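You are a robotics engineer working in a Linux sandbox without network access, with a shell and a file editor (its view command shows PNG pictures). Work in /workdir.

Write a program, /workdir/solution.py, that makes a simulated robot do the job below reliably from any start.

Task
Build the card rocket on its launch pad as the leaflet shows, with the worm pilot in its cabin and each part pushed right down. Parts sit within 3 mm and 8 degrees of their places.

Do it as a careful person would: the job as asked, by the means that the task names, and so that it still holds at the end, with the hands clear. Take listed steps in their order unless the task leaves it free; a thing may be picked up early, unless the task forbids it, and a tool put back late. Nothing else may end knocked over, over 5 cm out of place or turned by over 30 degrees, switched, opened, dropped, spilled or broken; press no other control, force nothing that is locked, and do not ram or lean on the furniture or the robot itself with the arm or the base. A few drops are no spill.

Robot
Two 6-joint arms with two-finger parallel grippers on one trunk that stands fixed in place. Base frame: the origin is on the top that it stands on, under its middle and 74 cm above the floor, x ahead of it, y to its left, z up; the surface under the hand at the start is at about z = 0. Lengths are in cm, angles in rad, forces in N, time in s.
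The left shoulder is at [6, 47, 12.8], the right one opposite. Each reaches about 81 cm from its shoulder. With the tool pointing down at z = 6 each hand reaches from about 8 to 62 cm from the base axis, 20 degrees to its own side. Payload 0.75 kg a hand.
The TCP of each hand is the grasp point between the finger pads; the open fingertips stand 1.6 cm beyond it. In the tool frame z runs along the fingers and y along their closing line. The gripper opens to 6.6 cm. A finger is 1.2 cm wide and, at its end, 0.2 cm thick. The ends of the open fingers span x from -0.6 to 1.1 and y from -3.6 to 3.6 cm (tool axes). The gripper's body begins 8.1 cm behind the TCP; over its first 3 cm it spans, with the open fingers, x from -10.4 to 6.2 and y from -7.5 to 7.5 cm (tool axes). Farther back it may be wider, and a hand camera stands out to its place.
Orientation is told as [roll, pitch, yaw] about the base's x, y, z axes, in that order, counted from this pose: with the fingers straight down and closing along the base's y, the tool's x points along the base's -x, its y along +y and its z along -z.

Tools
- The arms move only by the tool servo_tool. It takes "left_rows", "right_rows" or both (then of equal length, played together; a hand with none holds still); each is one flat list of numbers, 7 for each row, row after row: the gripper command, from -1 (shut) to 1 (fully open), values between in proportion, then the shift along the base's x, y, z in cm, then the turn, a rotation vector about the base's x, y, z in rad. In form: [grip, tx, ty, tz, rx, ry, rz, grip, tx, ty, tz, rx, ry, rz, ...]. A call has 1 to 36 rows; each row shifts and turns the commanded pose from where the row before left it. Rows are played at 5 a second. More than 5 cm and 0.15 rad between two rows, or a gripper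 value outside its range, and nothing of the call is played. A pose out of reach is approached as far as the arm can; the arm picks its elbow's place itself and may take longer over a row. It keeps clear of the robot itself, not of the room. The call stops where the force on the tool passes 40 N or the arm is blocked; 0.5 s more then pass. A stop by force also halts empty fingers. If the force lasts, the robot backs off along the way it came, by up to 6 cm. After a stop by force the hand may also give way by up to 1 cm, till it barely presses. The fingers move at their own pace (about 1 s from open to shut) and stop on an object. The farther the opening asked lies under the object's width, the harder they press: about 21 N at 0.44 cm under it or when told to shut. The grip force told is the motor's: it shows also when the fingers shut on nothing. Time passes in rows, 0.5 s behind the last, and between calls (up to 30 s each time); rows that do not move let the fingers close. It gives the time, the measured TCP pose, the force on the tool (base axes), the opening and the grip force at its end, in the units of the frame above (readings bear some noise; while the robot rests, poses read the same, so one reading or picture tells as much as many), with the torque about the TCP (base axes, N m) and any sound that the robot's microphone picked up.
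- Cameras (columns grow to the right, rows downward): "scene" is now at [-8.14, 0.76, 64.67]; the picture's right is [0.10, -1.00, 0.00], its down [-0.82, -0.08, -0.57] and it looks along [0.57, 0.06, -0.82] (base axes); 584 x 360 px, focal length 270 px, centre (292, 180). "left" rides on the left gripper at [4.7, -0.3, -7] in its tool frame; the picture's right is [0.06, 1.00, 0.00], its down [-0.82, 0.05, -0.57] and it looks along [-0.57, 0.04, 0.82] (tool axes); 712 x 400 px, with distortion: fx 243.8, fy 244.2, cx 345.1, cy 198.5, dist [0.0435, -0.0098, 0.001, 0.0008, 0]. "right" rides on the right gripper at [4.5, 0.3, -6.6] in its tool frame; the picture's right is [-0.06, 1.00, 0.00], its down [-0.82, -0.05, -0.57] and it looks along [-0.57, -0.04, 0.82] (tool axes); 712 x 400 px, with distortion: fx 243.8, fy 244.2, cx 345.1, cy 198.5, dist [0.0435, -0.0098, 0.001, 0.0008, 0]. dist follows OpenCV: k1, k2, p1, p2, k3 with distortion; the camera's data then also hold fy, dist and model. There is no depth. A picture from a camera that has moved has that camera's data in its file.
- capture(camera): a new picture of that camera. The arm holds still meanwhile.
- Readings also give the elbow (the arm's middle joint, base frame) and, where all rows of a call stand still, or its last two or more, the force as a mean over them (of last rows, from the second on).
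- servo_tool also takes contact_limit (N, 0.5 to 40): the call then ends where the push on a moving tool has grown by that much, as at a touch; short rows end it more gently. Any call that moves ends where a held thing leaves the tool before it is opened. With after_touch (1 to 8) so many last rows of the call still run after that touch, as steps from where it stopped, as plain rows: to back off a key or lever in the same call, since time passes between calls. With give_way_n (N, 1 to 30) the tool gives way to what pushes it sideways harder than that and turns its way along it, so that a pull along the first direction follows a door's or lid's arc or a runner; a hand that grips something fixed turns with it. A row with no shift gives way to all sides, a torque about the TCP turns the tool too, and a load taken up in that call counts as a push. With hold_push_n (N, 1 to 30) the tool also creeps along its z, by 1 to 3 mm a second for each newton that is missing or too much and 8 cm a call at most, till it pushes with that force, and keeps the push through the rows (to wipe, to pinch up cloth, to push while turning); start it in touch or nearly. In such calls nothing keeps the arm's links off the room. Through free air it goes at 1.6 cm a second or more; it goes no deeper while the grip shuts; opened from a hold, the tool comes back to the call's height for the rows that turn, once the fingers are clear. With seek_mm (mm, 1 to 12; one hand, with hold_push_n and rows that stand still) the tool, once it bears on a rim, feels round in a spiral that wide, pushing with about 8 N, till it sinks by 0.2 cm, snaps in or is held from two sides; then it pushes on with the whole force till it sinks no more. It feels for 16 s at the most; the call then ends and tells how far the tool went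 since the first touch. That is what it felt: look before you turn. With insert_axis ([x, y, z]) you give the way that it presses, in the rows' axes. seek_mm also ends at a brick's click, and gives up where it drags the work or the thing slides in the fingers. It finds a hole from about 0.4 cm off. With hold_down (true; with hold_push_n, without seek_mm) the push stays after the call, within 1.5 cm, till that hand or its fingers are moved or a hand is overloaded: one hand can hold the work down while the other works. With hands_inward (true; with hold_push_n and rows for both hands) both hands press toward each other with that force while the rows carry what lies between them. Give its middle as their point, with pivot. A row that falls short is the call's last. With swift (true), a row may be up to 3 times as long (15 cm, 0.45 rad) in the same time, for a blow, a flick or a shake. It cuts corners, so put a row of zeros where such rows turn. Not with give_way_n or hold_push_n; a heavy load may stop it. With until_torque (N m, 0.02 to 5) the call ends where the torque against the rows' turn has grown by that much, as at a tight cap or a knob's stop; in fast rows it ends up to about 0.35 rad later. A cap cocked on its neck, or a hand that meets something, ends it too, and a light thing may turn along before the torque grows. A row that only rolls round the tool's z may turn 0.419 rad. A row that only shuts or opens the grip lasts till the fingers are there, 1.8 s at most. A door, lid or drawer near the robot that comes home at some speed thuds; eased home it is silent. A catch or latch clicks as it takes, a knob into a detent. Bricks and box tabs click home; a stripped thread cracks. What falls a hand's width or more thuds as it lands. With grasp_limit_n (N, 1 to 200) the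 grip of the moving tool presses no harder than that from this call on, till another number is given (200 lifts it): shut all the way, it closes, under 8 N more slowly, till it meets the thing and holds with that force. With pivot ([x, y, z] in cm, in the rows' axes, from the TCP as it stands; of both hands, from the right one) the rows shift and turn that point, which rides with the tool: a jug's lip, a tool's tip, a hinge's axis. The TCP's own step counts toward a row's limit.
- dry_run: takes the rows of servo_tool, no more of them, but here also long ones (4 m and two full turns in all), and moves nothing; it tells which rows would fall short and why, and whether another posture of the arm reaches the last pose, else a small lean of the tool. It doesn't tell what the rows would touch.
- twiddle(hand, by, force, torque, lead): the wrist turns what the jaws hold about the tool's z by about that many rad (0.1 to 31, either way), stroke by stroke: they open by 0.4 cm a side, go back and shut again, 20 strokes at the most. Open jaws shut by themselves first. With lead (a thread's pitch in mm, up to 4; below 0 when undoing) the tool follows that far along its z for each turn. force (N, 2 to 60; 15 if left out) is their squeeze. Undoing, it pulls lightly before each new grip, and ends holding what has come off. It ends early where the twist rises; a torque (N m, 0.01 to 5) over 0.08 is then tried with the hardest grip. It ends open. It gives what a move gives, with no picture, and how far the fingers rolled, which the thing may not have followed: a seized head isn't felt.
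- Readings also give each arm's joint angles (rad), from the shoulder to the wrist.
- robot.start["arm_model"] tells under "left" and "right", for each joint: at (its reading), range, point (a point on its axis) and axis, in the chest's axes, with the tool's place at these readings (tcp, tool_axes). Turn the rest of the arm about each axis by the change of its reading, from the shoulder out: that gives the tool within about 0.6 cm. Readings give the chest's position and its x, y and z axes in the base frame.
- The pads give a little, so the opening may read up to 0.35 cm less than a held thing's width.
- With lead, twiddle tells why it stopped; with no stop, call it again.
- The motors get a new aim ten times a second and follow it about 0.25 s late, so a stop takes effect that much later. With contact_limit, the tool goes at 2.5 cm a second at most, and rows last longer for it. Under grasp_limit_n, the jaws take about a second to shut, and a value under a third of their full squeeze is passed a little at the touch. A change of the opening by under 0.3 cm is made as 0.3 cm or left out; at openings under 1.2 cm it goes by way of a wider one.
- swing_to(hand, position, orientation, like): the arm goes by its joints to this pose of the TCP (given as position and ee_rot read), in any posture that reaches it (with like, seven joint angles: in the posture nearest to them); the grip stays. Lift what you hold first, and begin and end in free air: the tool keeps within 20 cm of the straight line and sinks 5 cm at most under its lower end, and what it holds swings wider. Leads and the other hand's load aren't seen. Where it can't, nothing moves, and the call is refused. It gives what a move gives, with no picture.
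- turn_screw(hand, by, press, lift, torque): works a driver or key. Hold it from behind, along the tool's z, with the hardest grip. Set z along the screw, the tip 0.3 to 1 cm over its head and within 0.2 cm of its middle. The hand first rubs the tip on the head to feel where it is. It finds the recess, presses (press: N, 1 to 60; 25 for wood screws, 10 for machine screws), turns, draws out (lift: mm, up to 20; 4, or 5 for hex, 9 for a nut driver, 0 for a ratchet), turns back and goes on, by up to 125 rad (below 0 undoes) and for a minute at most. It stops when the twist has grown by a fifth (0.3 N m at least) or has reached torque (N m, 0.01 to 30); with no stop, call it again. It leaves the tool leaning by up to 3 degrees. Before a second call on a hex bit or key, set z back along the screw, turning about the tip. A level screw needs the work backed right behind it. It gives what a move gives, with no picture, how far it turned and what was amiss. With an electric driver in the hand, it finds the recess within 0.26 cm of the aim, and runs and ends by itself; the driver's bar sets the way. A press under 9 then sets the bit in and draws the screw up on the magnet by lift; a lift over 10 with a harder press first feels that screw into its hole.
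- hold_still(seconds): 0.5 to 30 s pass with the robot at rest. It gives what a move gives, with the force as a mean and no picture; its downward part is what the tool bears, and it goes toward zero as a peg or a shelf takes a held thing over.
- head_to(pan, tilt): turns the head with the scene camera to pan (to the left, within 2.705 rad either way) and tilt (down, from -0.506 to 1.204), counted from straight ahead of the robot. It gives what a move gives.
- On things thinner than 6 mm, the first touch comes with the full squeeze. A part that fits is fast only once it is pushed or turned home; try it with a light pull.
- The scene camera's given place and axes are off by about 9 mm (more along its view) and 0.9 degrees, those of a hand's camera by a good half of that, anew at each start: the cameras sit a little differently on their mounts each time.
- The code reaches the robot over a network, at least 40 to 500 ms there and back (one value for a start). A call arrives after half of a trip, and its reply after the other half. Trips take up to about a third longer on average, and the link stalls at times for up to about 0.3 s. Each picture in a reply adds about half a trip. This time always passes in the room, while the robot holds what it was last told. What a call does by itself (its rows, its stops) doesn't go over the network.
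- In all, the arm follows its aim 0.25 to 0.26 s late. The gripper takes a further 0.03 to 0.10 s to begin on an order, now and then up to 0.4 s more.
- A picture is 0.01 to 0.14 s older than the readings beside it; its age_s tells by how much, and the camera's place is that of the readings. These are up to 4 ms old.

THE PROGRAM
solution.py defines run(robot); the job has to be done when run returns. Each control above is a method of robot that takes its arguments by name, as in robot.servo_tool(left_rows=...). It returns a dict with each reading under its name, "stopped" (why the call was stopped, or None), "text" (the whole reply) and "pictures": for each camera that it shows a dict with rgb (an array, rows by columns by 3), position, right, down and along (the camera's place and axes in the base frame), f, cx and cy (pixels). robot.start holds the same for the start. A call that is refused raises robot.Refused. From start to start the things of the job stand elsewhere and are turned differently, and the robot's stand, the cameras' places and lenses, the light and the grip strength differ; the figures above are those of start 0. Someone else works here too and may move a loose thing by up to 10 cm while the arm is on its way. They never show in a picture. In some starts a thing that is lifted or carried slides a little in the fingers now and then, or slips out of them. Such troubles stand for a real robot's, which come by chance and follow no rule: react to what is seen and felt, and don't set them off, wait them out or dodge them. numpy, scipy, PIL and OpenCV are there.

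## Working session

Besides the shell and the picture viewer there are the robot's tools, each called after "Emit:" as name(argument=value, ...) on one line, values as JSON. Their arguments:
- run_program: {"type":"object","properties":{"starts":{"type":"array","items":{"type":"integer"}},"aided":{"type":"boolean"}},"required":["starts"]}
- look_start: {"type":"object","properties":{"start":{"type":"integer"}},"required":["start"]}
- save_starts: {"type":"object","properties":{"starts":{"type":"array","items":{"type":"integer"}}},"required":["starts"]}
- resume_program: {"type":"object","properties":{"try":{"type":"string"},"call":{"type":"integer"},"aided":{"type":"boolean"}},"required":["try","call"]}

Start 0 reads:
time: 0.0
left_position: [33.73, 11.01, 22.94]
left_ee_rot: [0.01, 0.007, 0.0]
left_wrist_force: [-0.2, 0.3, 0.1]
left_torque: [-0.01, -0.02, 0.0]
left_opening: 6.59
left_gripper_force: 0.1
left_joint angles: [0.915, 0.354, 0.0, 1.082, 0.0, 1.719, 0.915]
left_elbow: [15.7, 34.3, 38.89]
right_position: [31.75, -15.71, 22.99]
right_ee_rot: [-0.009, 0.007, 0.004]
right_wrist_force: [-0.9, 0.9, 0.0]
right_torque: [0.01, -0.01, 0.01]
right_opening: 6.59
right_gripper_force: 0.0
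right_joint angles: [0.883, 0.164, 0.0, 1.354, 0.0, 1.635, 0.88]
right_elbow: [12.91, -38.69, 41.39]
chest position: [-0.0, 0.02, 12.78]
chest axes: [[1.0, 0.0004, 0.0], [-0.0004, 1.0, 0.0], [0.0, 0.0, 1.0]]
head pan, tilt: [0.096, 0.965]
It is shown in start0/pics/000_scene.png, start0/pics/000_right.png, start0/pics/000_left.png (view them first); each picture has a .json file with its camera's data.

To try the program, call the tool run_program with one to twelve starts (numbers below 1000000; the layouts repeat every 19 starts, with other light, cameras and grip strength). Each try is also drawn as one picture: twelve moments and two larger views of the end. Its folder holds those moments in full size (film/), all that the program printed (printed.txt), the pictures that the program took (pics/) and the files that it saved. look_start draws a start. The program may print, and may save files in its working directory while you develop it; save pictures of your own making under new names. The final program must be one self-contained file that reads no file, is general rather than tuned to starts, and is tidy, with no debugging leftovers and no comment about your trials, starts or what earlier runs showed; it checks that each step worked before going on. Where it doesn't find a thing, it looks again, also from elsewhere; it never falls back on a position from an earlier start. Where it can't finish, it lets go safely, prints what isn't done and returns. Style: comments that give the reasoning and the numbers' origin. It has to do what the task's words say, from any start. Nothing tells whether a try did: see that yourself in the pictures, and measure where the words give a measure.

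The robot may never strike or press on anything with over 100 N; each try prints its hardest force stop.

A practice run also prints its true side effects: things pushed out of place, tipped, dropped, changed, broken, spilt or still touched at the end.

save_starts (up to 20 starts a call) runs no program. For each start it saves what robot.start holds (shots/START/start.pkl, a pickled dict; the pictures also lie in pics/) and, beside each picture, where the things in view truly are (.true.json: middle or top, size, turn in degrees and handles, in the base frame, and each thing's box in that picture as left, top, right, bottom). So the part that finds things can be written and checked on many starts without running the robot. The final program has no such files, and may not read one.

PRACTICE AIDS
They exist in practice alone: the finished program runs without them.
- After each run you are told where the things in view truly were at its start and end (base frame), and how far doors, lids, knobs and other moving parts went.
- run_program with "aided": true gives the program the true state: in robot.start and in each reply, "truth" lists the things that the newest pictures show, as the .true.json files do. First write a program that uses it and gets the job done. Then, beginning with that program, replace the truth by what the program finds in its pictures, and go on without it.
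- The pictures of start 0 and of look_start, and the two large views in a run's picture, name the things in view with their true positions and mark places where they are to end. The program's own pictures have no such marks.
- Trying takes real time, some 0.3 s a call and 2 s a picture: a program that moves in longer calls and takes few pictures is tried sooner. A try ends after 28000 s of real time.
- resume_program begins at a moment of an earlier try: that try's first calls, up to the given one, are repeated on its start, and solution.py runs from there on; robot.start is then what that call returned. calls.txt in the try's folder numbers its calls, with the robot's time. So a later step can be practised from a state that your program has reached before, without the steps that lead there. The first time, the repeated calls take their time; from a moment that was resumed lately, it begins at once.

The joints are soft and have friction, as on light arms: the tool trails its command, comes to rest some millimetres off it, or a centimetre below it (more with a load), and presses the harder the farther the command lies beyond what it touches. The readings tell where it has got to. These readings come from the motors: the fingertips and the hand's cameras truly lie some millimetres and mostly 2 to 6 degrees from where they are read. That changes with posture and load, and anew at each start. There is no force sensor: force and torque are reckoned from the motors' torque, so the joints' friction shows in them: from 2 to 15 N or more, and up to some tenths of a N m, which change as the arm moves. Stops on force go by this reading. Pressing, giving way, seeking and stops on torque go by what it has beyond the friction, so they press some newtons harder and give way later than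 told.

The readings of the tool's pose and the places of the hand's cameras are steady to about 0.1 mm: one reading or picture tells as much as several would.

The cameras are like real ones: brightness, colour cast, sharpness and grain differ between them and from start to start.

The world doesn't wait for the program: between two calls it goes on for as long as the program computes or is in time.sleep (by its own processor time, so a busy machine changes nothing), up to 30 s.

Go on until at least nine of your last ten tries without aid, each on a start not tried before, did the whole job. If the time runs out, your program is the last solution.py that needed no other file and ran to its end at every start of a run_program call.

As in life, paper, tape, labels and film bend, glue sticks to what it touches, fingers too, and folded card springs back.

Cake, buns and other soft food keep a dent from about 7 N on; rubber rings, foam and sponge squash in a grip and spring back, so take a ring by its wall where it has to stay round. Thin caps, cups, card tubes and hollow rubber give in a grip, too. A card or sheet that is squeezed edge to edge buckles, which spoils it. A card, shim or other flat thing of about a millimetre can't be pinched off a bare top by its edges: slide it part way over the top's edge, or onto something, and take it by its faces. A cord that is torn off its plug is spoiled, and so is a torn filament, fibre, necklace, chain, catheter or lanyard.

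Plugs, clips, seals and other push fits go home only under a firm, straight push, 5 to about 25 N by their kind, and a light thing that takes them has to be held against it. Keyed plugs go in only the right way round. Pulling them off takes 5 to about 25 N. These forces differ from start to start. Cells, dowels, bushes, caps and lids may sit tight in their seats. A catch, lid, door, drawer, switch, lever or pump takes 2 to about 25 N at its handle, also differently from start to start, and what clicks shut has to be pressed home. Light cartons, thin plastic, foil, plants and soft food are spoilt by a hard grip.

```bash
cd /workdir; ls -laR . | head -50; cat start0/pics/*.json; nproc; free -g; python3 -c "import cv2, scipy, numpy; print(cv2.__version__, scipy.__version__, numpy.__version__)"; pip list 2>/dev/null
```

```text
.:
total 16
drwxr-xr-x  4 agent agent 4096 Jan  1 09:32 .
drwxr-xr-x 22 root  root  4096 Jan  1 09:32 ..
drwxr-xr-x  2 agent agent 4096 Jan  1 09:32 pics
drwxr-xr-x  3 agent agent 4096 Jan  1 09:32 start0

./pics:
total 8
drwxr-xr-x 2 agent agent 4096 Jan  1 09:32 .
drwxr-xr-x 4 agent agent 4096 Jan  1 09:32 ..

./start0:
total 12
drwxr-xr-x 3 agent agent 4096 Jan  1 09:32 .
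drwxr-xr-x 4 agent agent 4096 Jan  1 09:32 ..
drwxr-xr-x 2 agent agent 4096 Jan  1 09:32 pics

./start0/pics:
total 1088
drwxr-xr-x 2 agent agent   4096 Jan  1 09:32 .
drwxr-xr-x 3 agent agent   4096 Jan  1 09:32 ..
-rw-r--r-- 1 agent agent    270 Jan  1  1970 000_left.json
-rw-r--r-- 1 agent agent 417726 Jan  1  1970 000_left.png
-rw-r--r-- 1 agent agent    273 Jan  1  1970 000_right.json
-rw-r--r-- 1 agent agent 336084 Jan  1  1970 000_right.png
-rw-r--r-- 1 agent agent    194 Jan  1  1970 000_scene.json
-rw-r--r-- 1 agent agent 333882 Jan  1  1970 000_scene.png
{"position": [29.02, 10.58, 29.97], "right": [-0.0622, 0.998, 0.011], "down": [0.8205, 0.0448, 0.5699], "along": [0.5683, 0.0445, -0.8216], "f": 243.8, "cx": 345.1, "cy": 198.5, "fy": 244.2, "dist": [0.0435, -0.0098, 0.001, 0.0008, 0], "model": "radial", "age_s": 0.054}{"position": [27.3, -15.4, 29.72], "right": [0.0552, 0.9984, -0.0102], "down": [0.8204, -0.0395, 0.5704], "along": [0.5691, -0.0399, -0.8212], "f": 243.8, "cx": 345.1, "cy": 198.5, "fy": 244.2, "dist": [0.0435, -0.0098, 0.001, 0.0008, 0], "model": "radial", "age_s": 0.044}{"position": [-8.14, 0.76, 64.67], "right": [0.0969, -0.9953, 0.0], "down": [-0.8186, -0.0797, -0.5688], "along": [0.5662, 0.0551, -0.8224], "f": 270.3, "cx": 292.0, "cy": 180.0, "age_s": 0.036}2
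               total        used        free      shared  buff/cache   available
Mem:               3           0           3           0           0           3
Swap:              0           0           0
4.12.0 1.16.1 2.3.5
```

View /workdir/start0/pics/000_scene.png

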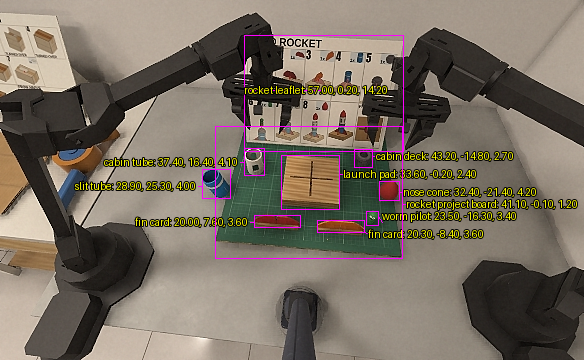

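View /workdir/start0/pics/000_left.png

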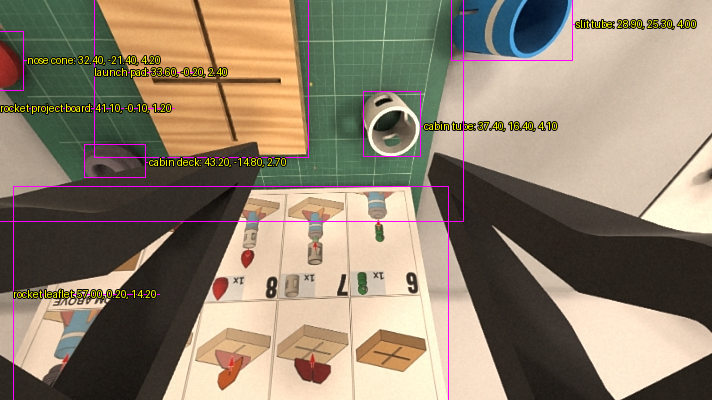

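View /workdir/start0/pics/000_right.png

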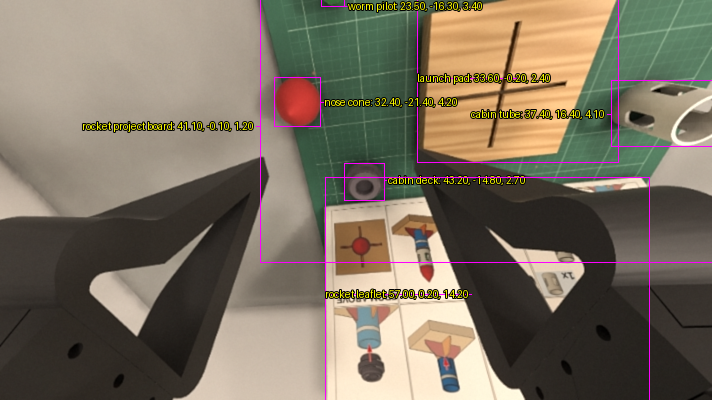

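Emit:
save_starts(starts=[0,1,2,3,4,5,6,7,8,9,10,11,12,13,14,15,16,17,18])

```text
shots/0: start.pkl, pics/000_scene.true.json, pics/000_right.true.json, pics/000_left.true.json
shots/1: start.pkl, pics/000_scene.true.json, pics/000_right.true.json, pics/000_left.true.json
shots/2: start.pkl, pics/000_scene.true.json, pics/000_right.true.json, pics/000_left.true.json
shots/3: start.pkl, pics/000_scene.true.json, pics/000_right.true.json, pics/000_left.true.json
shots/4: start.pkl, pics/000_scene.true.json, pics/000_right.true.json, pics/000_left.true.json
shots/5: start.pkl, pics/000_scene.true.json, pics/000_right.true.json, pics/000_left.true.json
shots/6: start.pkl, pics/000_scene.true.json, pics/000_right.true.json, pics/000_left.true.json
shots/7: start.pkl, pics/000_scene.true.json, pics/000_right.true.json, pics/000_left.true.json
shots/8: start.pkl, pics/000_scene.true.json, pics/000_right.true.json, pics/000_left.true.json
shots/9: start.pkl, pics/000_scene.true.json, pics/000_right.true.json, pics/000_left.true.json
shots/10: start.pkl, pics/000_scene.true.json, pics/000_right.true.json, pics/000_left.true.json
shots/11: start.pkl, pics/000_scene.true.json, pics/000_right.true.json, pics/000_left.true.json
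shots/12: start.pkl, pics/000_scene.true.json, pics/000_right.true.json, pics/000_left.true.json
shots/13: start.pkl, pics/000_scene.true.json, pics/000_right.true.json, pics/000_left.true.json
shots/14: start.pkl, pics/000_scene.true.json, pics/000_right.true.json, pics/000_left.true.json
shots/15: start.pkl, pics/000_scene.true.json, pics/000_right.true.json, pics/000_left.true.json
shots/16: start.pkl, pics/000_scene.true.json, pics/000_right.true.json, pics/000_left.true.json
shots/17: start.pkl, pics/000_scene.true.json, pics/000_right.true.json, pics/000_left.true.json
shots/18: start.pkl, pics/000_scene.true.json, pics/000_right.true.json, pics/000_left.true.json
```

```bash
cd /workdir; ls -R shots | head -40; cat shots/0/pics/*scene*.true.json
```

```text
shots:
0
1
10
11
12
13
14
15
16
17
18
2
3
4
5
6
7
8
9

shots/0:
pics
start.pkl

shots/0/pics:
000_left.json
000_left.png
000_left.true.json
000_right.json
000_right.png
000_right.true.json
000_scene.json
000_scene.png
000_scene.true.json

shots/1:
pics
start.pkl

{"time_s": 0.0, "things": [{"name": "launch pad", "centre": [33.6, -0.2, 2.4], "size": [15.0, 15.0, 3.0], "yaw": -89.0, "tilt": 0, "foot_top_z": [0.9, 3.9], "box": [281, 155, 339, 209]}, {"name": "fin card", "centre": [20.0, 7.6, 3.6], "size": [11.6, 0.3, 4.8], "yaw": -89.0, "tilt": 0, "foot_top_z": [1.2, 6.0], "box": [254, 215, 300, 227]}, {"name": "fin card", "centre": [20.3, -8.4, 3.6], "size": [11.6, 0.3, 4.8], "yaw": -89.0, "tilt": 0, "foot_top_z": [1.2, 6.0], "box": [317, 220, 364, 232]}, {"name": "slit tube", "centre": [28.9, 25.3, 4.0], "size": [4.8, 4.8, 7.2], "yaw": 72.0, "tilt": 12, "foot_top_z": [-0.1, 8.2], "box": [202, 169, 230, 198]}, {"name": "cabin deck", "centre": [43.2, -14.8, 2.7], "size": [5.2, 5.2, 3.5], "yaw": -12.0, "tilt": 0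, "foot_top_z": [0.9, 4.4], "box": [354, 149, 372, 167]}, {"name": "worm pilot", "centre": [23.5, -16.3, 3.4], "size": [2.3, 2.3, 5.0], "yaw": -116.0, "tilt": 0, "foot_top_z": [0.9, 5.9], "box": [366, 211, 378, 225]}, {"name": "cabin tube", "centre": [37.4, 16.4, 4.1], "size": [4.8, 4.8, 6.4], "yaw": 19.0, "tilt": 0, "foot_top_z": [0.9, 7.3], "box": [244, 148, 264, 175]}, {"name": "nose cone", "centre": [32.4, -21.4, 4.2], "size": [4.8, 4.8, 6.6], "yaw": -157.0, "tilt": 0, "foot_top_z": [0.9, 7.5], "box": [379, 181, 399, 200]}, {"name": "rocket project board", "centre": [41.1, -0.1, 1.2], "size": [46.0, 53.0, 2.3], "yaw": -89.0, "tilt": 0, "foot_top_z": [0.0, 2.3], "box": [215, 126, 402, 258]}, {"name": "rocket leaflet", "centre": [57.0, 0.2, 14.2], "size": [42.0, 19.3, 26.5], "yaw": -89.0, "tilt": 0, "foot_top_z": [0.9, 27.4], "box": [244, 35, 403, 151]}]}
```

```bash
cd /workdir; python3 -c "
import json,glob,pickle
for s in range(19):
    print('---',s)
    t=json.load(open(f'shots/{s}/pics/000_scene.true.json'))
    for th in t['things']:
        print('  ',th['name'],th['centre'],th['size'],th['yaw'],th['tilt'],th['foot_top_z'], {k:v for k,v in th.items() if k not in ('name','centre','size','yaw','tilt','foot_top_z','box')})
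d=pickle.load(open('shots/0/start.pkl','rb'))
for k,v in d.items():
    if k!='pictures': print(k,v)
print({k:{kk:(vv if kk!='rgb' else vv.shape) for kk,vv in v.items()} for k,v in d['pictures'].items()})
"

```

```text
--- 0
   launch pad [33.6, -0.2, 2.4] [15.0, 15.0, 3.0] -89.0 0 [0.9, 3.9] {}
   fin card [20.0, 7.6, 3.6] [11.6, 0.3, 4.8] -89.0 0 [1.2, 6.0] {}
   fin card [20.3, -8.4, 3.6] [11.6, 0.3, 4.8] -89.0 0 [1.2, 6.0] {}
   slit tube [28.9, 25.3, 4.0] [4.8, 4.8, 7.2] 72.0 12 [-0.1, 8.2] {}
   cabin deck [43.2, -14.8, 2.7] [5.2, 5.2, 3.5] -12.0 0 [0.9, 4.4] {}
   worm pilot [23.5, -16.3, 3.4] [2.3, 2.3, 5.0] -116.0 0 [0.9, 5.9] {}
   cabin tube [37.4, 16.4, 4.1] [4.8, 4.8, 6.4] 19.0 0 [0.9, 7.3] {}
   nose cone [32.4, -21.4, 4.2] [4.8, 4.8, 6.6] -157.0 0 [0.9, 7.5] {}
   rocket project board [41.1, -0.1, 1.2] [46.0, 53.0, 2.3] -89.0 0 [0.0, 2.3] {}
   rocket leaflet [57.0, 0.2, 14.2] [42.0, 19.3, 26.5] -89.0 0 [0.9, 27.4] {}
--- 1
   launch pad [31.9, -4.8, 2.4] [15.0, 15.0, 3.0] 143.0 0 [0.9, 3.9] {}
   fin card [15.9, 0.9, 3.6] [11.6, 0.3, 4.8] -80.0 0 [1.2, 6.0] {}
   fin card [18.7, -14.9, 3.6] [11.6, 0.3, 4.8] -80.0 0 [1.2, 6.0] {}
   slit tube [22.5, 15.1, 4.5] [4.8, 4.8, 7.2] 71.0 0 [0.9, 8.1] {}
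   cabin deck [41.9, -19.4, 2.7] [5.2, 5.2, 3.5] -80.0 0 [0.9, 4.4] {}
   worm pilot [24.8, -25.0, 3.4] [2.3, 2.3, 5.0] 7.0 0 [0.9, 5.9] {}
   cabin tube [32.0, 16.7, 4.1] [4.8, 4.8, 6.4] 160.0 0 [0.9, 7.3] {}
   nose cone [15.7, -23.0, 4.2] [4.8, 4.8, 6.6] -3.0 0 [0.9, 7.5] {}
   rocket leaflet [53.6, -0.5, 14.2] [42.0, 19.3, 26.5] -80.0 0 [0.9, 27.4] {}
   rocket project board [38.0, -3.3, 1.2] [46.0, 53.0, 2.3] -80.0 0 [0.0, 2.3] {}
--- 2
   launch pad [38.7, -2.5, 2.4] [15.0, 15.0, 3.0] -90.0 0 [0.9, 3.9] {}
   fin card [25.2, 5.5, 3.6] [11.6, 0.3, 4.8] -90.0 0 [1.2, 6.0] {}
   fin card [25.2, -10.5, 3.6] [11.6, 0.3, 4.8] -90.0 0 [1.2, 6.0] {}
   slit tube [32.5, 25.0, 3.6] [4.8, 4.8, 7.2] 55.0 0 [0.0, 7.2] {}
   cabin deck [25.6, -26.6, 2.3] [5.2, 5.2, 3.5] -163.0 23 [-0.6, 5.2] {}
   worm pilot [32.4, -21.0, 3.4] [2.3, 2.3, 5.0] 100.0 0 [0.9, 5.9] {}
   cabin tube [41.9, 14.9, 4.1] [4.8, 4.8, 6.4] -101.0 0 [0.9, 7.3] {}
   nose cone [38.6, -23.8, 4.2] [4.8, 4.8, 6.6] 101.0 0 [0.9, 7.5] {}
   rocket project board [46.2, -2.5, 1.2] [46.0, 53.0, 2.3] -90.0 0 [0.0, 2.3] {}
   rocket leaflet [62.1, -2.5, 14.2] [42.0, 19.3, 26.5] -90.0 0 [0.9, 27.4] {}
--- 3
   launch pad [29.8, -9.0, 2.4] [15.0, 15.0, 3.0] -93.0 0 [0.9, 3.9] {}
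   fin card [16.7, -0.4, 3.6] [11.6, 0.3, 4.8] -93.0 0 [1.2, 6.0] {}
   fin card [16.0, -16.4, 3.6] [11.6, 0.3, 4.8] -93.0 0 [1.2, 6.0] {}
   slit tube [33.9, 20.6, 2.4] [4.8, 4.8, 7.2] 176.0 90 [0.0, 4.8] {}
   cabin deck [32.8, -29.4, 2.7] [5.2, 5.2, 3.5] -179.0 0 [0.9, 4.4] {}
   worm pilot [18.9, -28.2, 3.4] [2.3, 2.3, 5.0] -41.0 0 [0.9, 5.9] {}
   cabin tube [34.9, 5.9, 4.1] [4.8, 4.8, 6.4] -115.0 0 [0.9, 7.3] {}
   nose cone [25.4, -31.3, 4.2] [4.8, 4.8, 6.6] 33.0 0 [0.9, 7.5] {}
   rocket project board [37.3, -9.3, 1.2] [46.0, 53.0, 2.3] -93.0 0 [0.0, 2.3] {}
   rocket leaflet [53.2, -10.0, 14.2] [42.0, 19.3, 26.5] -93.0 0 [0.9, 27.4] {}
--- 4
   launch pad [34.1, -7.7, 2.4] [15.0, 15.0, 3.0] -91.0 0 [0.9, 3.9] {}
   fin card [20.8, 0.6, 3.6] [11.6, 0.3, 4.8] -91.0 0 [1.2, 6.0] {}
   fin card [20.5, -15.3, 3.6] [11.6, 0.3, 4.8] -91.0 0 [1.2, 6.0] {}
   slit tube [9.5, 7.5, 2.4] [4.8, 4.8, 7.2] -2.0 90 [0.0, 4.8] {}
   cabin deck [37.9, -26.0, 2.7] [5.2, 5.2, 3.5] 176.0 0 [0.9, 4.4] {}
   worm pilot [22.9, -28.7, 3.4] [2.3, 2.3, 5.0] 7.0 0 [0.9, 5.9] {}
   cabin tube [35.6, 10.1, 4.1] [4.8, 4.8, 6.4] 126.0 0 [0.9, 7.3] {}
   nose cone [24.6, -23.1, 4.2] [4.8, 4.8, 6.6] 5.0 0 [0.9, 7.5] {}
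   rocket project board [41.6, -7.8, 1.2] [46.0, 53.0, 2.3] -91.0 0 [0.0, 2.3] {}
   rocket leaflet [57.5, -8.2, 14.2] [42.0, 19.3, 26.5] -91.0 0 [0.9, 27.4] {}
--- 5
   launch pad [37.5, -2.3, 2.4] [15.0, 15.0, 3.0] 160.0 0 [0.9, 3.9] {}
   fin card [24.2, 9.4, 3.6] [11.6, 0.3, 4.8] -96.0 0 [1.2, 6.0] {}
   fin card [22.6, -6.5, 3.6] [11.6, 0.3, 4.8] -96.0 0 [1.2, 6.0] {}
   slit tube [46.0, 21.9, 4.5] [4.8, 4.8, 7.2] 55.0 0 [0.9, 8.1] {}
   cabin deck [21.5, -17.3, 2.7] [5.2, 5.2, 3.5] -79.0 0 [0.9, 4.4] {}
   worm pilot [32.6, -16.5, 3.4] [2.3, 2.3, 5.0] -76.0 0 [0.9, 5.9] {}
   cabin tube [24.5, 21.4, 4.1] [4.8, 4.8, 6.4] -114.0 0 [0.9, 7.3] {}
   nose cone [42.3, -20.7, 4.2] [4.8, 4.8, 6.6] 144.0 0 [0.9, 7.5] {}
   rocket project board [44.3, -0.6, 1.2] [46.0, 53.0, 2.3] -96.0 0 [0.0, 2.3] {}
   rocket leaflet [60.1, -2.1, 14.2] [42.0, 19.3, 26.5] -96.0 0 [0.9, 27.4] {}
--- 6
   launch pad [28.7, -2.5, 2.4] [15.0, 15.0, 3.0] -90.0 0 [0.9, 3.9] {}
   fin card [15.2, 5.5, 3.6] [11.6, 0.3, 4.8] -90.0 0 [1.2, 6.0] {}
   fin card [15.2, -10.5, 3.6] [11.6, 0.3, 4.8] -90.0 0 [1.2, 6.0] {}
   slit tube [22.4, 23.1, 4.0] [4.8, 4.8, 7.2] 140.0 12 [-0.2, 8.3] {}
   cabin deck [36.5, -25.3, 2.7] [5.2, 5.2, 3.5] 59.0 0 [0.9, 4.4] {}
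   worm pilot [22.6, -21.3, 3.4] [2.3, 2.3, 5.0] -95.0 0 [0.9, 5.9] {}
   cabin tube [37.3, 25.5, 3.2] [4.8, 4.8, 6.4] 142.0 0 [0.0, 6.4] {}
   nose cone [29.0, -17.2, 4.2] [4.8, 4.8, 6.6] -84.0 0 [0.9, 7.5] {}
   rocket leaflet [52.1, -2.5, 14.2] [42.0, 19.3, 26.5] -90.0 0 [0.9, 27.4] {}
   rocket project board [36.2, -2.5, 1.2] [46.0, 53.0, 2.3] -90.0 0 [0.0, 2.3] {}
--- 7
   launch pad [28.7, -7.5, 2.4] [15.0, 15.0, 3.0] -90.0 0 [0.9, 3.9] {}
   fin card [15.2, 0.5, 3.6] [11.6, 0.3, 4.8] -90.0 0 [1.2, 6.0] {}
   fin card [15.2, -15.5, 3.6] [11.6, 0.3, 4.8] -90.0 0 [1.2, 6.0] {}
   slit tube [39.1, 18.7, 3.6] [4.8, 4.8, 7.2] 3.0 0 [0.0, 7.2] {}
   cabin deck [30.3, -32.3, 2.2] [5.2, 5.2, 3.5] 78.0 17 [-0.3, 4.8] {}
   worm pilot [17.5, -25.9, 3.4] [2.3, 2.3, 5.0] 116.0 0 [0.9, 5.9] {}
   cabin tube [15.9, 14.7, 4.1] [4.8, 4.8, 6.4] -176.0 0 [0.9, 7.3] {}
   nose cone [28.2, -24.5, 4.2] [4.8, 4.8, 6.6] -90.0 0 [0.9, 7.5] {}
   blue tape gun [21.4, 62.7, 2.9] [30.7, 12.5, 5.8] 5.0 0 [0.0, 5.8] {'handles': [[12.2, 60.2, 2.9]]}
   rocket leaflet [52.1, -7.5, 14.2] [42.0, 19.3, 26.5] -90.0 0 [0.9, 27.4] {}
   rocket project board [36.2, -7.5, 1.2] [46.0, 53.0, 2.3] -90.0 0 [0.0, 2.3] {}
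--- 8
   launch pad [26.0, -1.2, 2.4] [15.0, 15.0, 3.0] -92.0 0 [0.9, 3.9] {}
   fin card [12.8, 7.3, 3.6] [11.6, 0.3, 4.8] -92.0 0 [1.2, 6.0] {}
   fin card [12.3, -8.7, 3.6] [11.6, 0.3, 4.8] -92.0 0 [1.2, 6.0] {}
   slit tube [31.8, 13.7, 4.5] [4.8, 4.8, 7.2] 74.0 0 [0.9, 8.1] {}
   cabin deck [34.0, -19.7, 2.7] [5.2, 5.2, 3.5] 102.0 0 [0.9, 4.4] {}
   worm pilot [16.7, -26.4, 1.1] [2.3, 2.3, 5.0] -11.0 88 [-0.3, 2.5] {}
   cabin tube [26.4, 24.0, 3.7] [4.8, 4.8, 6.4] 51.0 14 [-0.2, 7.6] {}
   nose cone [17.2, -16.5, 4.2] [4.8, 4.8, 6.6] -153.0 0 [0.9, 7.5] {}
   rocket project board [33.5, -1.4, 1.2] [46.0, 53.0, 2.3] -92.0 0 [0.0, 2.3] {}
   rocket leaflet [49.4, -2.0, 14.2] [42.0, 19.3, 26.5] -92.0 0 [0.9, 27.4] {}
--- 9
   launch pad [31.9, -7.8, 2.4] [15.0, 15.0, 3.0] -95.0 0 [0.9, 3.9] {}
   fin card [19.1, 1.3, 3.6] [11.6, 0.3, 4.8] -95.0 0 [1.2, 6.0] {}
   fin card [17.8, -14.7, 3.6] [11.6, 0.3, 4.8] -95.0 0 [1.2, 6.0] {}
   slit tube [26.7, 12.8, 4.5] [4.8, 4.8, 7.2] 53.0 0 [0.9, 8.1] {}
   cabin deck [16.6, -26.6, 2.7] [5.2, 5.2, 3.5] -114.0 0 [0.9, 4.4] {}
   worm pilot [25.2, -32.9, 1.1] [2.3, 2.3, 5.0] 175.0 88 [-0.6, 2.8] {}
   cabin tube [37.5, 12.3, 4.1] [4.8, 4.8, 6.4] 5.0 0 [0.9, 7.3] {}
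   nose cone [34.7, -24.6, 4.2] [4.8, 4.8, 6.6] 0.0 0 [0.9, 7.5] {}
   rocket project board [39.4, -8.4, 1.2] [46.0, 53.0, 2.3] -95.0 0 [0.0, 2.3] {}
   rocket leaflet [55.2, -9.6, 14.2] [42.0, 19.3, 26.5] -95.0 0 [0.9, 27.4] {}
--- 10
   launch pad [28.7, -2.5, 2.4] [15.0, 15.0, 3.0] -90.0 0 [0.9, 3.9] {}
   fin card [15.2, 5.5, 3.6] [11.6, 0.3, 4.8] -90.0 0 [1.2, 6.0] {}
   fin card [15.2, -10.5, 3.6] [11.6, 0.3, 4.8] -90.0 0 [1.2, 6.0] {}
   slit tube [27.9, 18.5, 4.5] [4.8, 4.8, 7.2] 114.0 0 [0.9, 8.1] {}
   cabin deck [37.3, -21.9, 2.7] [5.2, 5.2, 3.5] 165.0 0 [0.9, 4.4] {}
   worm pilot [19.6, -26.7, 2.5] [2.3, 2.3, 5.0] 102.0 0 [0.0, 5.0] {}
   cabin tube [19.4, 16.7, 4.1] [4.8, 4.8, 6.4] -58.0 0 [0.9, 7.3] {}
   nose cone [2.7, -16.4, 2.0] [4.8, 4.8, 6.6] 72.0 108 [-2.2, 6.2] {}
   rocket leaflet [52.1, -2.5, 14.2] [42.0, 19.3, 26.5] -90.0 0 [0.9, 27.4] {}
   rocket project board [36.2, -2.5, 1.2] [46.0, 53.0, 2.3] -90.0 0 [0.0, 2.3] {}
--- 11
   launch pad [35.3, -0.1, 2.4] [15.0, 15.0, 3.0] -81.0 0 [0.9, 3.9] {}
   fin card [20.8, 5.8, 3.6] [11.6, 0.3, 4.8] -81.0 0 [1.2, 6.0] {}
   fin card [23.2, -10.1, 3.6] [11.6, 0.3, 4.8] -81.0 0 [1.2, 6.0] {}
   slit tube [32.4, 25.5, 4.0] [4.8, 4.8, 7.2] -177.0 12 [0.0, 8.1] {}
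   cabin deck [46.4, -21.4, 2.7] [5.2, 5.2, 3.5] 20.0 0 [0.9, 4.4] {}
   worm pilot [30.4, -23.7, 3.4] [2.3, 2.3, 5.0] 37.0 0 [0.9, 5.9] {}
   cabin tube [19.9, 20.7, 4.1] [4.8, 4.8, 6.4] 63.0 0 [0.9, 7.3] {}
   nose cone [23.1, -22.6, 4.2] [4.8, 4.8, 6.6] -18.0 0 [0.9, 7.5] {}
   rocket project board [42.7, 1.1, 1.2] [46.0, 53.0, 2.3] -81.0 0 [0.0, 2.3] {}
   rocket leaflet [58.4, 3.5, 14.2] [42.0, 19.3, 26.5] -81.0 0 [0.9, 27.4] {}
--- 12
   launch pad [33.4, -1.3, 2.4] [15.0, 15.0, 3.0] -81.0 0 [0.9, 3.9] {}
   fin card [18.8, 4.5, 3.6] [11.6, 0.3, 4.8] -81.0 0 [1.2, 6.0] {}
   fin card [21.2, -11.3, 3.6] [11.6, 0.3, 4.8] -81.0 0 [1.2, 6.0] {}
   slit tube [26.2, 20.0, 4.5] [4.8, 4.8, 7.2] -144.0 0 [0.9, 8.1] {}
   cabin deck [42.4, -24.6, 2.3] [5.2, 5.2, 3.5] 99.0 19 [-0.2, 4.8] {}
   worm pilot [33.7, -16.1, 3.4] [2.3, 2.3, 5.0] -175.0 0 [0.9, 5.9] {}
   cabin tube [27.4, 12.3, 4.1] [4.8, 4.8, 6.4] -167.0 0 [0.9, 7.3] {}
   nose cone [34.0, -21.5, 4.2] [4.8, 4.8, 6.6] 15.0 0 [0.9, 7.5] {}
   rocket project board [40.8, -0.2, 1.2] [46.0, 53.0, 2.3] -81.0 0 [0.0, 2.3] {}
   rocket leaflet [56.4, 2.2, 14.2] [42.0, 19.3, 26.5] -81.0 0 [0.9, 27.4] {}
--- 13
   launch pad [31.0, -7.3, 2.4] [15.0, 15.0, 3.0] -93.0 0 [0.9, 3.9] {}
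   fin card [17.9, 1.4, 3.6] [11.6, 0.3, 4.8] -93.0 0 [1.2, 6.0] {}
   fin card [17.1, -14.6, 3.6] [11.6, 0.3, 4.8] -93.0 0 [1.2, 6.0] {}
   slit tube [22.5, 12.2, 4.5] [4.8, 4.8, 7.2] 99.0 0 [0.9, 8.1] {}
   cabin deck [39.6, -26.3, 2.7] [5.2, 5.2, 3.5] -3.0 0 [0.9, 4.4] {}
   worm pilot [25.3, -32.6, 1.1] [2.3, 2.3, 5.0] 164.0 88 [-0.3, 2.5] {}
   cabin tube [39.3, 17.7, 3.6] [4.8, 4.8, 6.4] -18.0 13 [-0.1, 7.4] {}
   nose cone [29.6, -24.2, 4.2] [4.8, 4.8, 6.6] -93.0 0 [0.9, 7.5] {}
   rocket project board [38.5, -7.7, 1.2] [46.0, 53.0, 2.3] -93.0 0 [0.0, 2.3] {}
   rocket leaflet [54.3, -8.5, 14.2] [42.0, 19.3, 26.5] -93.0 0 [0.9, 27.4] {}
--- 14
   launch pad [28.4, 0.0, 2.4] [15.0, 15.0, 3.0] -87.0 0 [0.9, 3.9] {}
   fin card [14.5, 7.4, 3.6] [11.6, 0.3, 4.8] -87.0 0 [1.2, 6.0] {}
   fin card [15.3, -8.6, 3.6] [11.6, 0.3, 4.8] -87.0 0 [1.2, 6.0] {}
   slit tube [18.1, 18.7, 4.5] [4.8, 4.8, 7.2] -171.0 0 [0.9, 8.1] {}
   cabin deck [36.7, -19.1, 2.7] [5.2, 5.2, 3.5] 91.0 0 [0.9, 4.4] {}
   worm pilot [18.4, -21.0, 3.4] [2.3, 2.3, 5.0] 41.0 0 [0.9, 5.9] {}
   cabin tube [31.2, 20.2, 4.1] [4.8, 4.8, 6.4] -176.0 0 [0.9, 7.3] {}
   nose cone [3.7, -16.6, 2.0] [4.8, 4.8, 6.6] 31.0 108 [-1.7, 5.7] {}
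   rocket leaflet [51.7, 1.1, 14.2] [42.0, 19.3, 26.5] -87.0 0 [0.9, 27.4] {}
   rocket project board [35.9, 0.4, 1.2] [46.0, 53.0, 2.3] -87.0 0 [0.0, 2.3] {}
--- 15
   launch pad [33.0, -8.6, 2.4] [15.0, 15.0, 3.0] -93.0 0 [0.9, 3.9] {}
   fin card [19.9, 0.0, 3.6] [11.6, 0.3, 4.8] -93.0 0 [1.2, 6.0] {}
   fin card [19.1, -16.0, 3.6] [11.6, 0.3, 4.8] -93.0 0 [1.2, 6.0] {}
   slit tube [19.0, 18.5, 3.6] [4.8, 4.8, 7.2] -49.0 0 [0.0, 7.2] {}
   cabin deck [13.8, -20.2, 2.7] [5.2, 5.2, 3.5] -165.0 0 [0.9, 4.4] {}
   worm pilot [29.3, -29.1, 3.4] [2.3, 2.3, 5.0] -116.0 0 [0.9, 5.9] {}
   cabin tube [40.8, 19.8, 3.2] [4.8, 4.8, 6.4] 136.0 0 [0.0, 6.4] {}
   nose cone [21.3, -30.4, 4.2] [4.8, 4.8, 6.6] 74.0 0 [0.9, 7.5] {}
   rocket project board [40.5, -9.0, 1.2] [46.0, 53.0, 2.3] -93.0 0 [0.0, 2.3] {}
   rocket leaflet [56.3, -9.7, 14.2] [42.0, 19.3, 26.5] -93.0 0 [0.9, 27.4] {}
--- 16
   launch pad [27.7, -6.2, 2.4] [15.0, 15.0, 3.0] 138.0 0 [0.9, 3.9] {}
   fin card [13.8, 2.5, 3.6] [11.6, 0.3, 4.8] -88.0 0 [1.2, 6.0] {}
   fin card [14.4, -13.5, 3.6] [11.6, 0.3, 4.8] -88.0 0 [1.2, 6.0] {}
   slit tube [30.9, 12.1, 4.5] [4.8, 4.8, 7.2] 167.0 0 [0.9, 8.1] {}
   cabin deck [36.0, -26.3, 2.7] [5.2, 5.2, 3.5] -125.0 0 [0.9, 4.4] {}
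   worm pilot [18.4, -24.5, 3.4] [2.3, 2.3, 5.0] 172.0 0 [0.9, 5.9] {}
   cabin tube [27.4, 24.2, 3.2] [4.8, 4.8, 6.4] -50.0 0 [0.0, 6.4] {}
   nose cone [27.4, -24.5, 4.2] [4.8, 4.8, 6.6] 4.0 0 [0.9, 7.5] {}
   rocket leaflet [50.9, -4.2, 14.2] [42.0, 19.3, 26.5] -88.0 0 [0.9, 27.4] {}
   rocket project board [35.1, -4.8, 1.2] [46.0, 53.0, 2.3] -88.0 0 [0.0, 2.3] {}
--- 17
   launch pad [34.9, 3.4, 2.4] [15.0, 15.0, 3.0] 117.0 0 [0.9, 3.9] {}
   fin card [20.5, 9.0, 3.6] [11.6, 0.3, 4.8] -92.0 0 [1.2, 6.0] {}
   fin card [19.9, -7.0, 3.6] [11.6, 0.3, 4.8] -92.0 0 [1.2, 6.0] {}
   slit tube [32.3, 26.2, 4.0] [4.8, 4.8, 7.2] -55.0 12 [-0.2, 8.3] {}
   cabin deck [18.9, -19.1, 2.7] [5.2, 5.2, 3.5] 128.0 0 [0.9, 4.4] {}
   worm pilot [30.8, -13.1, 3.4] [2.3, 2.3, 5.0] 159.0 0 [0.9, 5.9] {}
   cabin tube [40.5, 18.8, 4.1] [4.8, 4.8, 6.4] 29.0 0 [0.9, 7.3] {}
   nose cone [28.3, -24.3, 3.7] [4.8, 4.8, 6.6] -84.0 18 [-0.3, 7.6] {}
   rocket project board [41.2, 0.3, 1.2] [46.0, 53.0, 2.3] -92.0 0 [0.0, 2.3] {}
   rocket leaflet [57.1, -0.3, 14.2] [42.0, 19.3, 26.5] -92.0 0 [0.9, 27.4] {}
--- 18
   launch pad [33.7, -2.5, 2.4] [15.0, 15.0, 3.0] -90.0 0 [0.9, 3.9] {}
   fin card [20.2, 5.5, 3.6] [11.6, 0.3, 4.8] -90.0 0 [1.2, 6.0] {}
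   fin card [20.2, -10.5, 3.6] [11.6, 0.3, 4.8] -90.0 0 [1.2, 6.0] {}
   slit tube [33.0, 25.1, 3.6] [4.8, 4.8, 7.2] 13.0 0 [0.0, 7.2] {}
   cabin deck [30.6, -26.7, 2.3] [5.2, 5.2, 3.5] 173.0 21 [-0.4, 5.0] {}
   worm pilot [25.7, -19.5, 3.4] [2.3, 2.3, 5.0] -90.0 0 [0.9, 5.9] {}
   cabin tube [27.5, 13.5, 4.1] [4.8, 4.8, 6.4] 54.0 0 [0.9, 7.3] {}
   nose cone [21.5, -32.4, 2.0] [4.8, 4.8, 6.6] -119.0 108 [-1.7, 5.7] {}
   rocket project board [41.2, -2.5, 1.2] [46.0, 53.0, 2.3] -90.0 0 [0.0, 2.3] {}
   rocket leaflet [57.1, -2.5, 14.2] [42.0, 19.3, 26.5] -90.0 0 [0.9, 27.4] {}
stopped None
text time: 0.0
left_position: [33.73, 11.01, 22.94]
left_ee_rot: [0.01, 0.007, 0.0]
left_wrist_force: [-0.2, 0.3, 0.1]
left_torque: [-0.01, -0.02, 0.0]
left_opening: 6.59
left_gripper_force: 0.1
left_joint angles: [0.915, 0.354, 0.0, 1.082, 0.0, 1.719, 0.915]
left_elbow: [15.7, 34.3, 38.89]
right_position: [31.75, -15.71, 22.99]
right_ee_rot: [-0.009, 0.007, 0.004]
right_wrist_force: [-0.9, 0.9, 0.0]
right_torque: [0.01, -0.01, 0.01]
right_opening: 6.59
right_gripper_force: 0.0
right_joint angles: [0.883, 0.164, 0.0, 1.354, 0.0, 1.635, 0.88]
right_elbow: [12.91, -38.69, 41.39]
chest position: [-0.0, 0.02, 12.78]
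chest axes: [[1.0, 0.0004, 0.0], [-0.0004, 1.0, 0.0], [0.0, 0.0, 1.0]]
head pan, tilt: [0.096, 0.965]
time 0.0
left_position [33.73, 11.01, 22.94]
left_ee_rot [0.01, 0.007, 0.0]
left_wrist_force [-0.2, 0.3, 0.1]
left_torque [-0.01, -0.02, 0.0]
left_opening 6.59
left_gripper_force 0.1
left_joint angles [0.915, 0.354, 0.0, 1.082, 0.0, 1.719, 0.915]
left_elbow [15.7, 34.3, 38.89]
right_position [31.75, -15.71, 22.99]
right_ee_rot [-0.009, 0.007, 0.004]
right_wrist_force [-0.9, 0.9, 0.0]
right_torque [0.01, -0.01, 0.01]
right_opening 6.59
right_gripper_force 0.0
right_joint angles [0.883, 0.164, 0.0, 1.354, 0.0, 1.635, 0.88]
right_elbow [12.91, -38.69, 41.39]
chest position [-0.0, 0.02, 12.78]
chest axes [[1.0, 0.0004, 0.0], [-0.0004, 1.0, 0.0], [0.0, 0.0, 1.0]]
head pan, tilt [0.096, 0.965]
arm_model {'left': {'at': [0.91473, 0.35395, 0.0, 1.0821, 0.0, 1.7195, 0.91403], 'range': [[-3.05433, 3.05433], [-1.81514, 1.22173], [0.0, 0.0], [0.03491, 3.10669], [-3.05433, 3.05433], [-1.8326, 2.19911], [-3.05433, 3.05433]], 'point': [[6.0, 47.0, -4.8], [6.0, 47.0, 0.0], [6.0, 47.0, 0.0], [15.75, 34.33, 26.08], [27.84, 18.63, 28.77], [33.89, 10.78, 30.11], [33.8, 10.9, 19.64]], 'axis': [[0.0, 0.0, -1.0], [0.7924, 0.6101, 0.0], [0.0, 0.0, 0.0], [0.7924, 0.6101, 0.0], [-0.6045, 0.7852, -0.1344], [0.7924, 0.6101, 0.0], [0.0085, -0.0111, 0.9999]], 'slides': [False, False, False, False, False, False, False], 'tcp': [33.72, 11.0, 10.14], 'tool_axes': [[-1.0, -0.0002, 0.0077], [-0.0001, 0.9999, 0.0111], [-0.0077, 0.0111, -0.9999]]}, 'right': {'at': [0.88244, 0.16424, 0.0, 1.35455, 0.00017, 1.63485, 0.8793], 'range': [[-3.05433, 3.05433], [-1.81514, 1.22173], [0.0, 0.0], [0.03491, 3.10669], [-3.05433, 3.05433], [-1.8326, 2.19911], [-3.05433, 3.05433]], 'point': [[6.0, -47.0, -4.8], [6.0, -47.0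, 0.0], [6.0, -47.0, 0.0], [12.85, -38.67, 28.63], [25.54, -23.25, 29.66], [31.88, -15.54, 30.18], [31.8, -15.63, 19.71]], 'axis': [[0.0, 0.0, 1.0], [-0.7723, 0.6353, 0.0], [0.0, 0.0, 0.0], [-0.7723, 0.6353, 0.0], [0.6344, 0.7712, 0.0519], [-0.7723, 0.6353, 0.0003], [-0.0078, -0.0091, -0.9999]], 'slides': [False, False, False, False, False, False, False], 'tcp': [31.73, -15.72, 10.21], 'tool_axes': [[-1.0, -0.0023, 0.0071], [-0.0024, 1.0, -0.0091], [-0.0071, -0.0091, -0.9999]]}}
{'scene': {'position': array([-8.14,  0.76, 64.67]), 'right': array([ 0.0969, -0.9953,  0.    ]), 'down': array([-0.8186, -0.0797, -0.5688]), 'along': array([ 0.5662,  0.0551, -0.8224]), 'f': 270.3, 'cx': 292.0, 'cy': 180.0, 'age_s': 0.036, 'rgb': (360, 584, 3)}, 'right': {'position': array([ 27.3 , -15.4 ,  29.72]), 'right': array([ 0.0552,  0.9984, -0.0102]), 'down': array([ 0.8204, -0.0395,  0.5704]), 'along': array([ 0.5691, -0.0399, -0.8212]), 'f': 243.8, 'cx': 345.1, 'cy': 198.5, 'fy': 244.2, 'dist': array([ 0.0435, -0.0098,  0.001 ,  0.0008,  0.    ]), 'model': 'radial', 'age_s': 0.044, 'rgb': (400, 712, 3)}, 'left': {'position': array([29.02, 10.58, 29.97]), 'right': array([-0.0622,  0.998 ,  0.011 ]), 'down': array([0.8205, 0.0448, 0.5699]), 'along': array([ 0.5683,  0.0445, -0.8216]), 'f': 243.8, 'cx': 345.1, 'cy': 198.5, 'fy': 244.2, 'dist': array([ 0.0435, -0.0098,  0.001 ,  0.0008,  0.    ]), 'model': 'radial', 'age_s': 0.054, 'rgb': (400, 712, 3)}}
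```

```bash
cd /workdir; mkdir -p v; python3 -c "
import cv2,numpy as np
ims=[cv2.imread(f'shots/{s}/pics/000_scene.png') for s in range(19)]
for k in range(2):
    sel=ims[k*9:k*9+9]
    cv2.imwrite(f'v/m{k}.png',np.vstack([np.hstack(sel[i*3:i*3+3]) for i in range(3)]))
"

```

```text
(no output)
```

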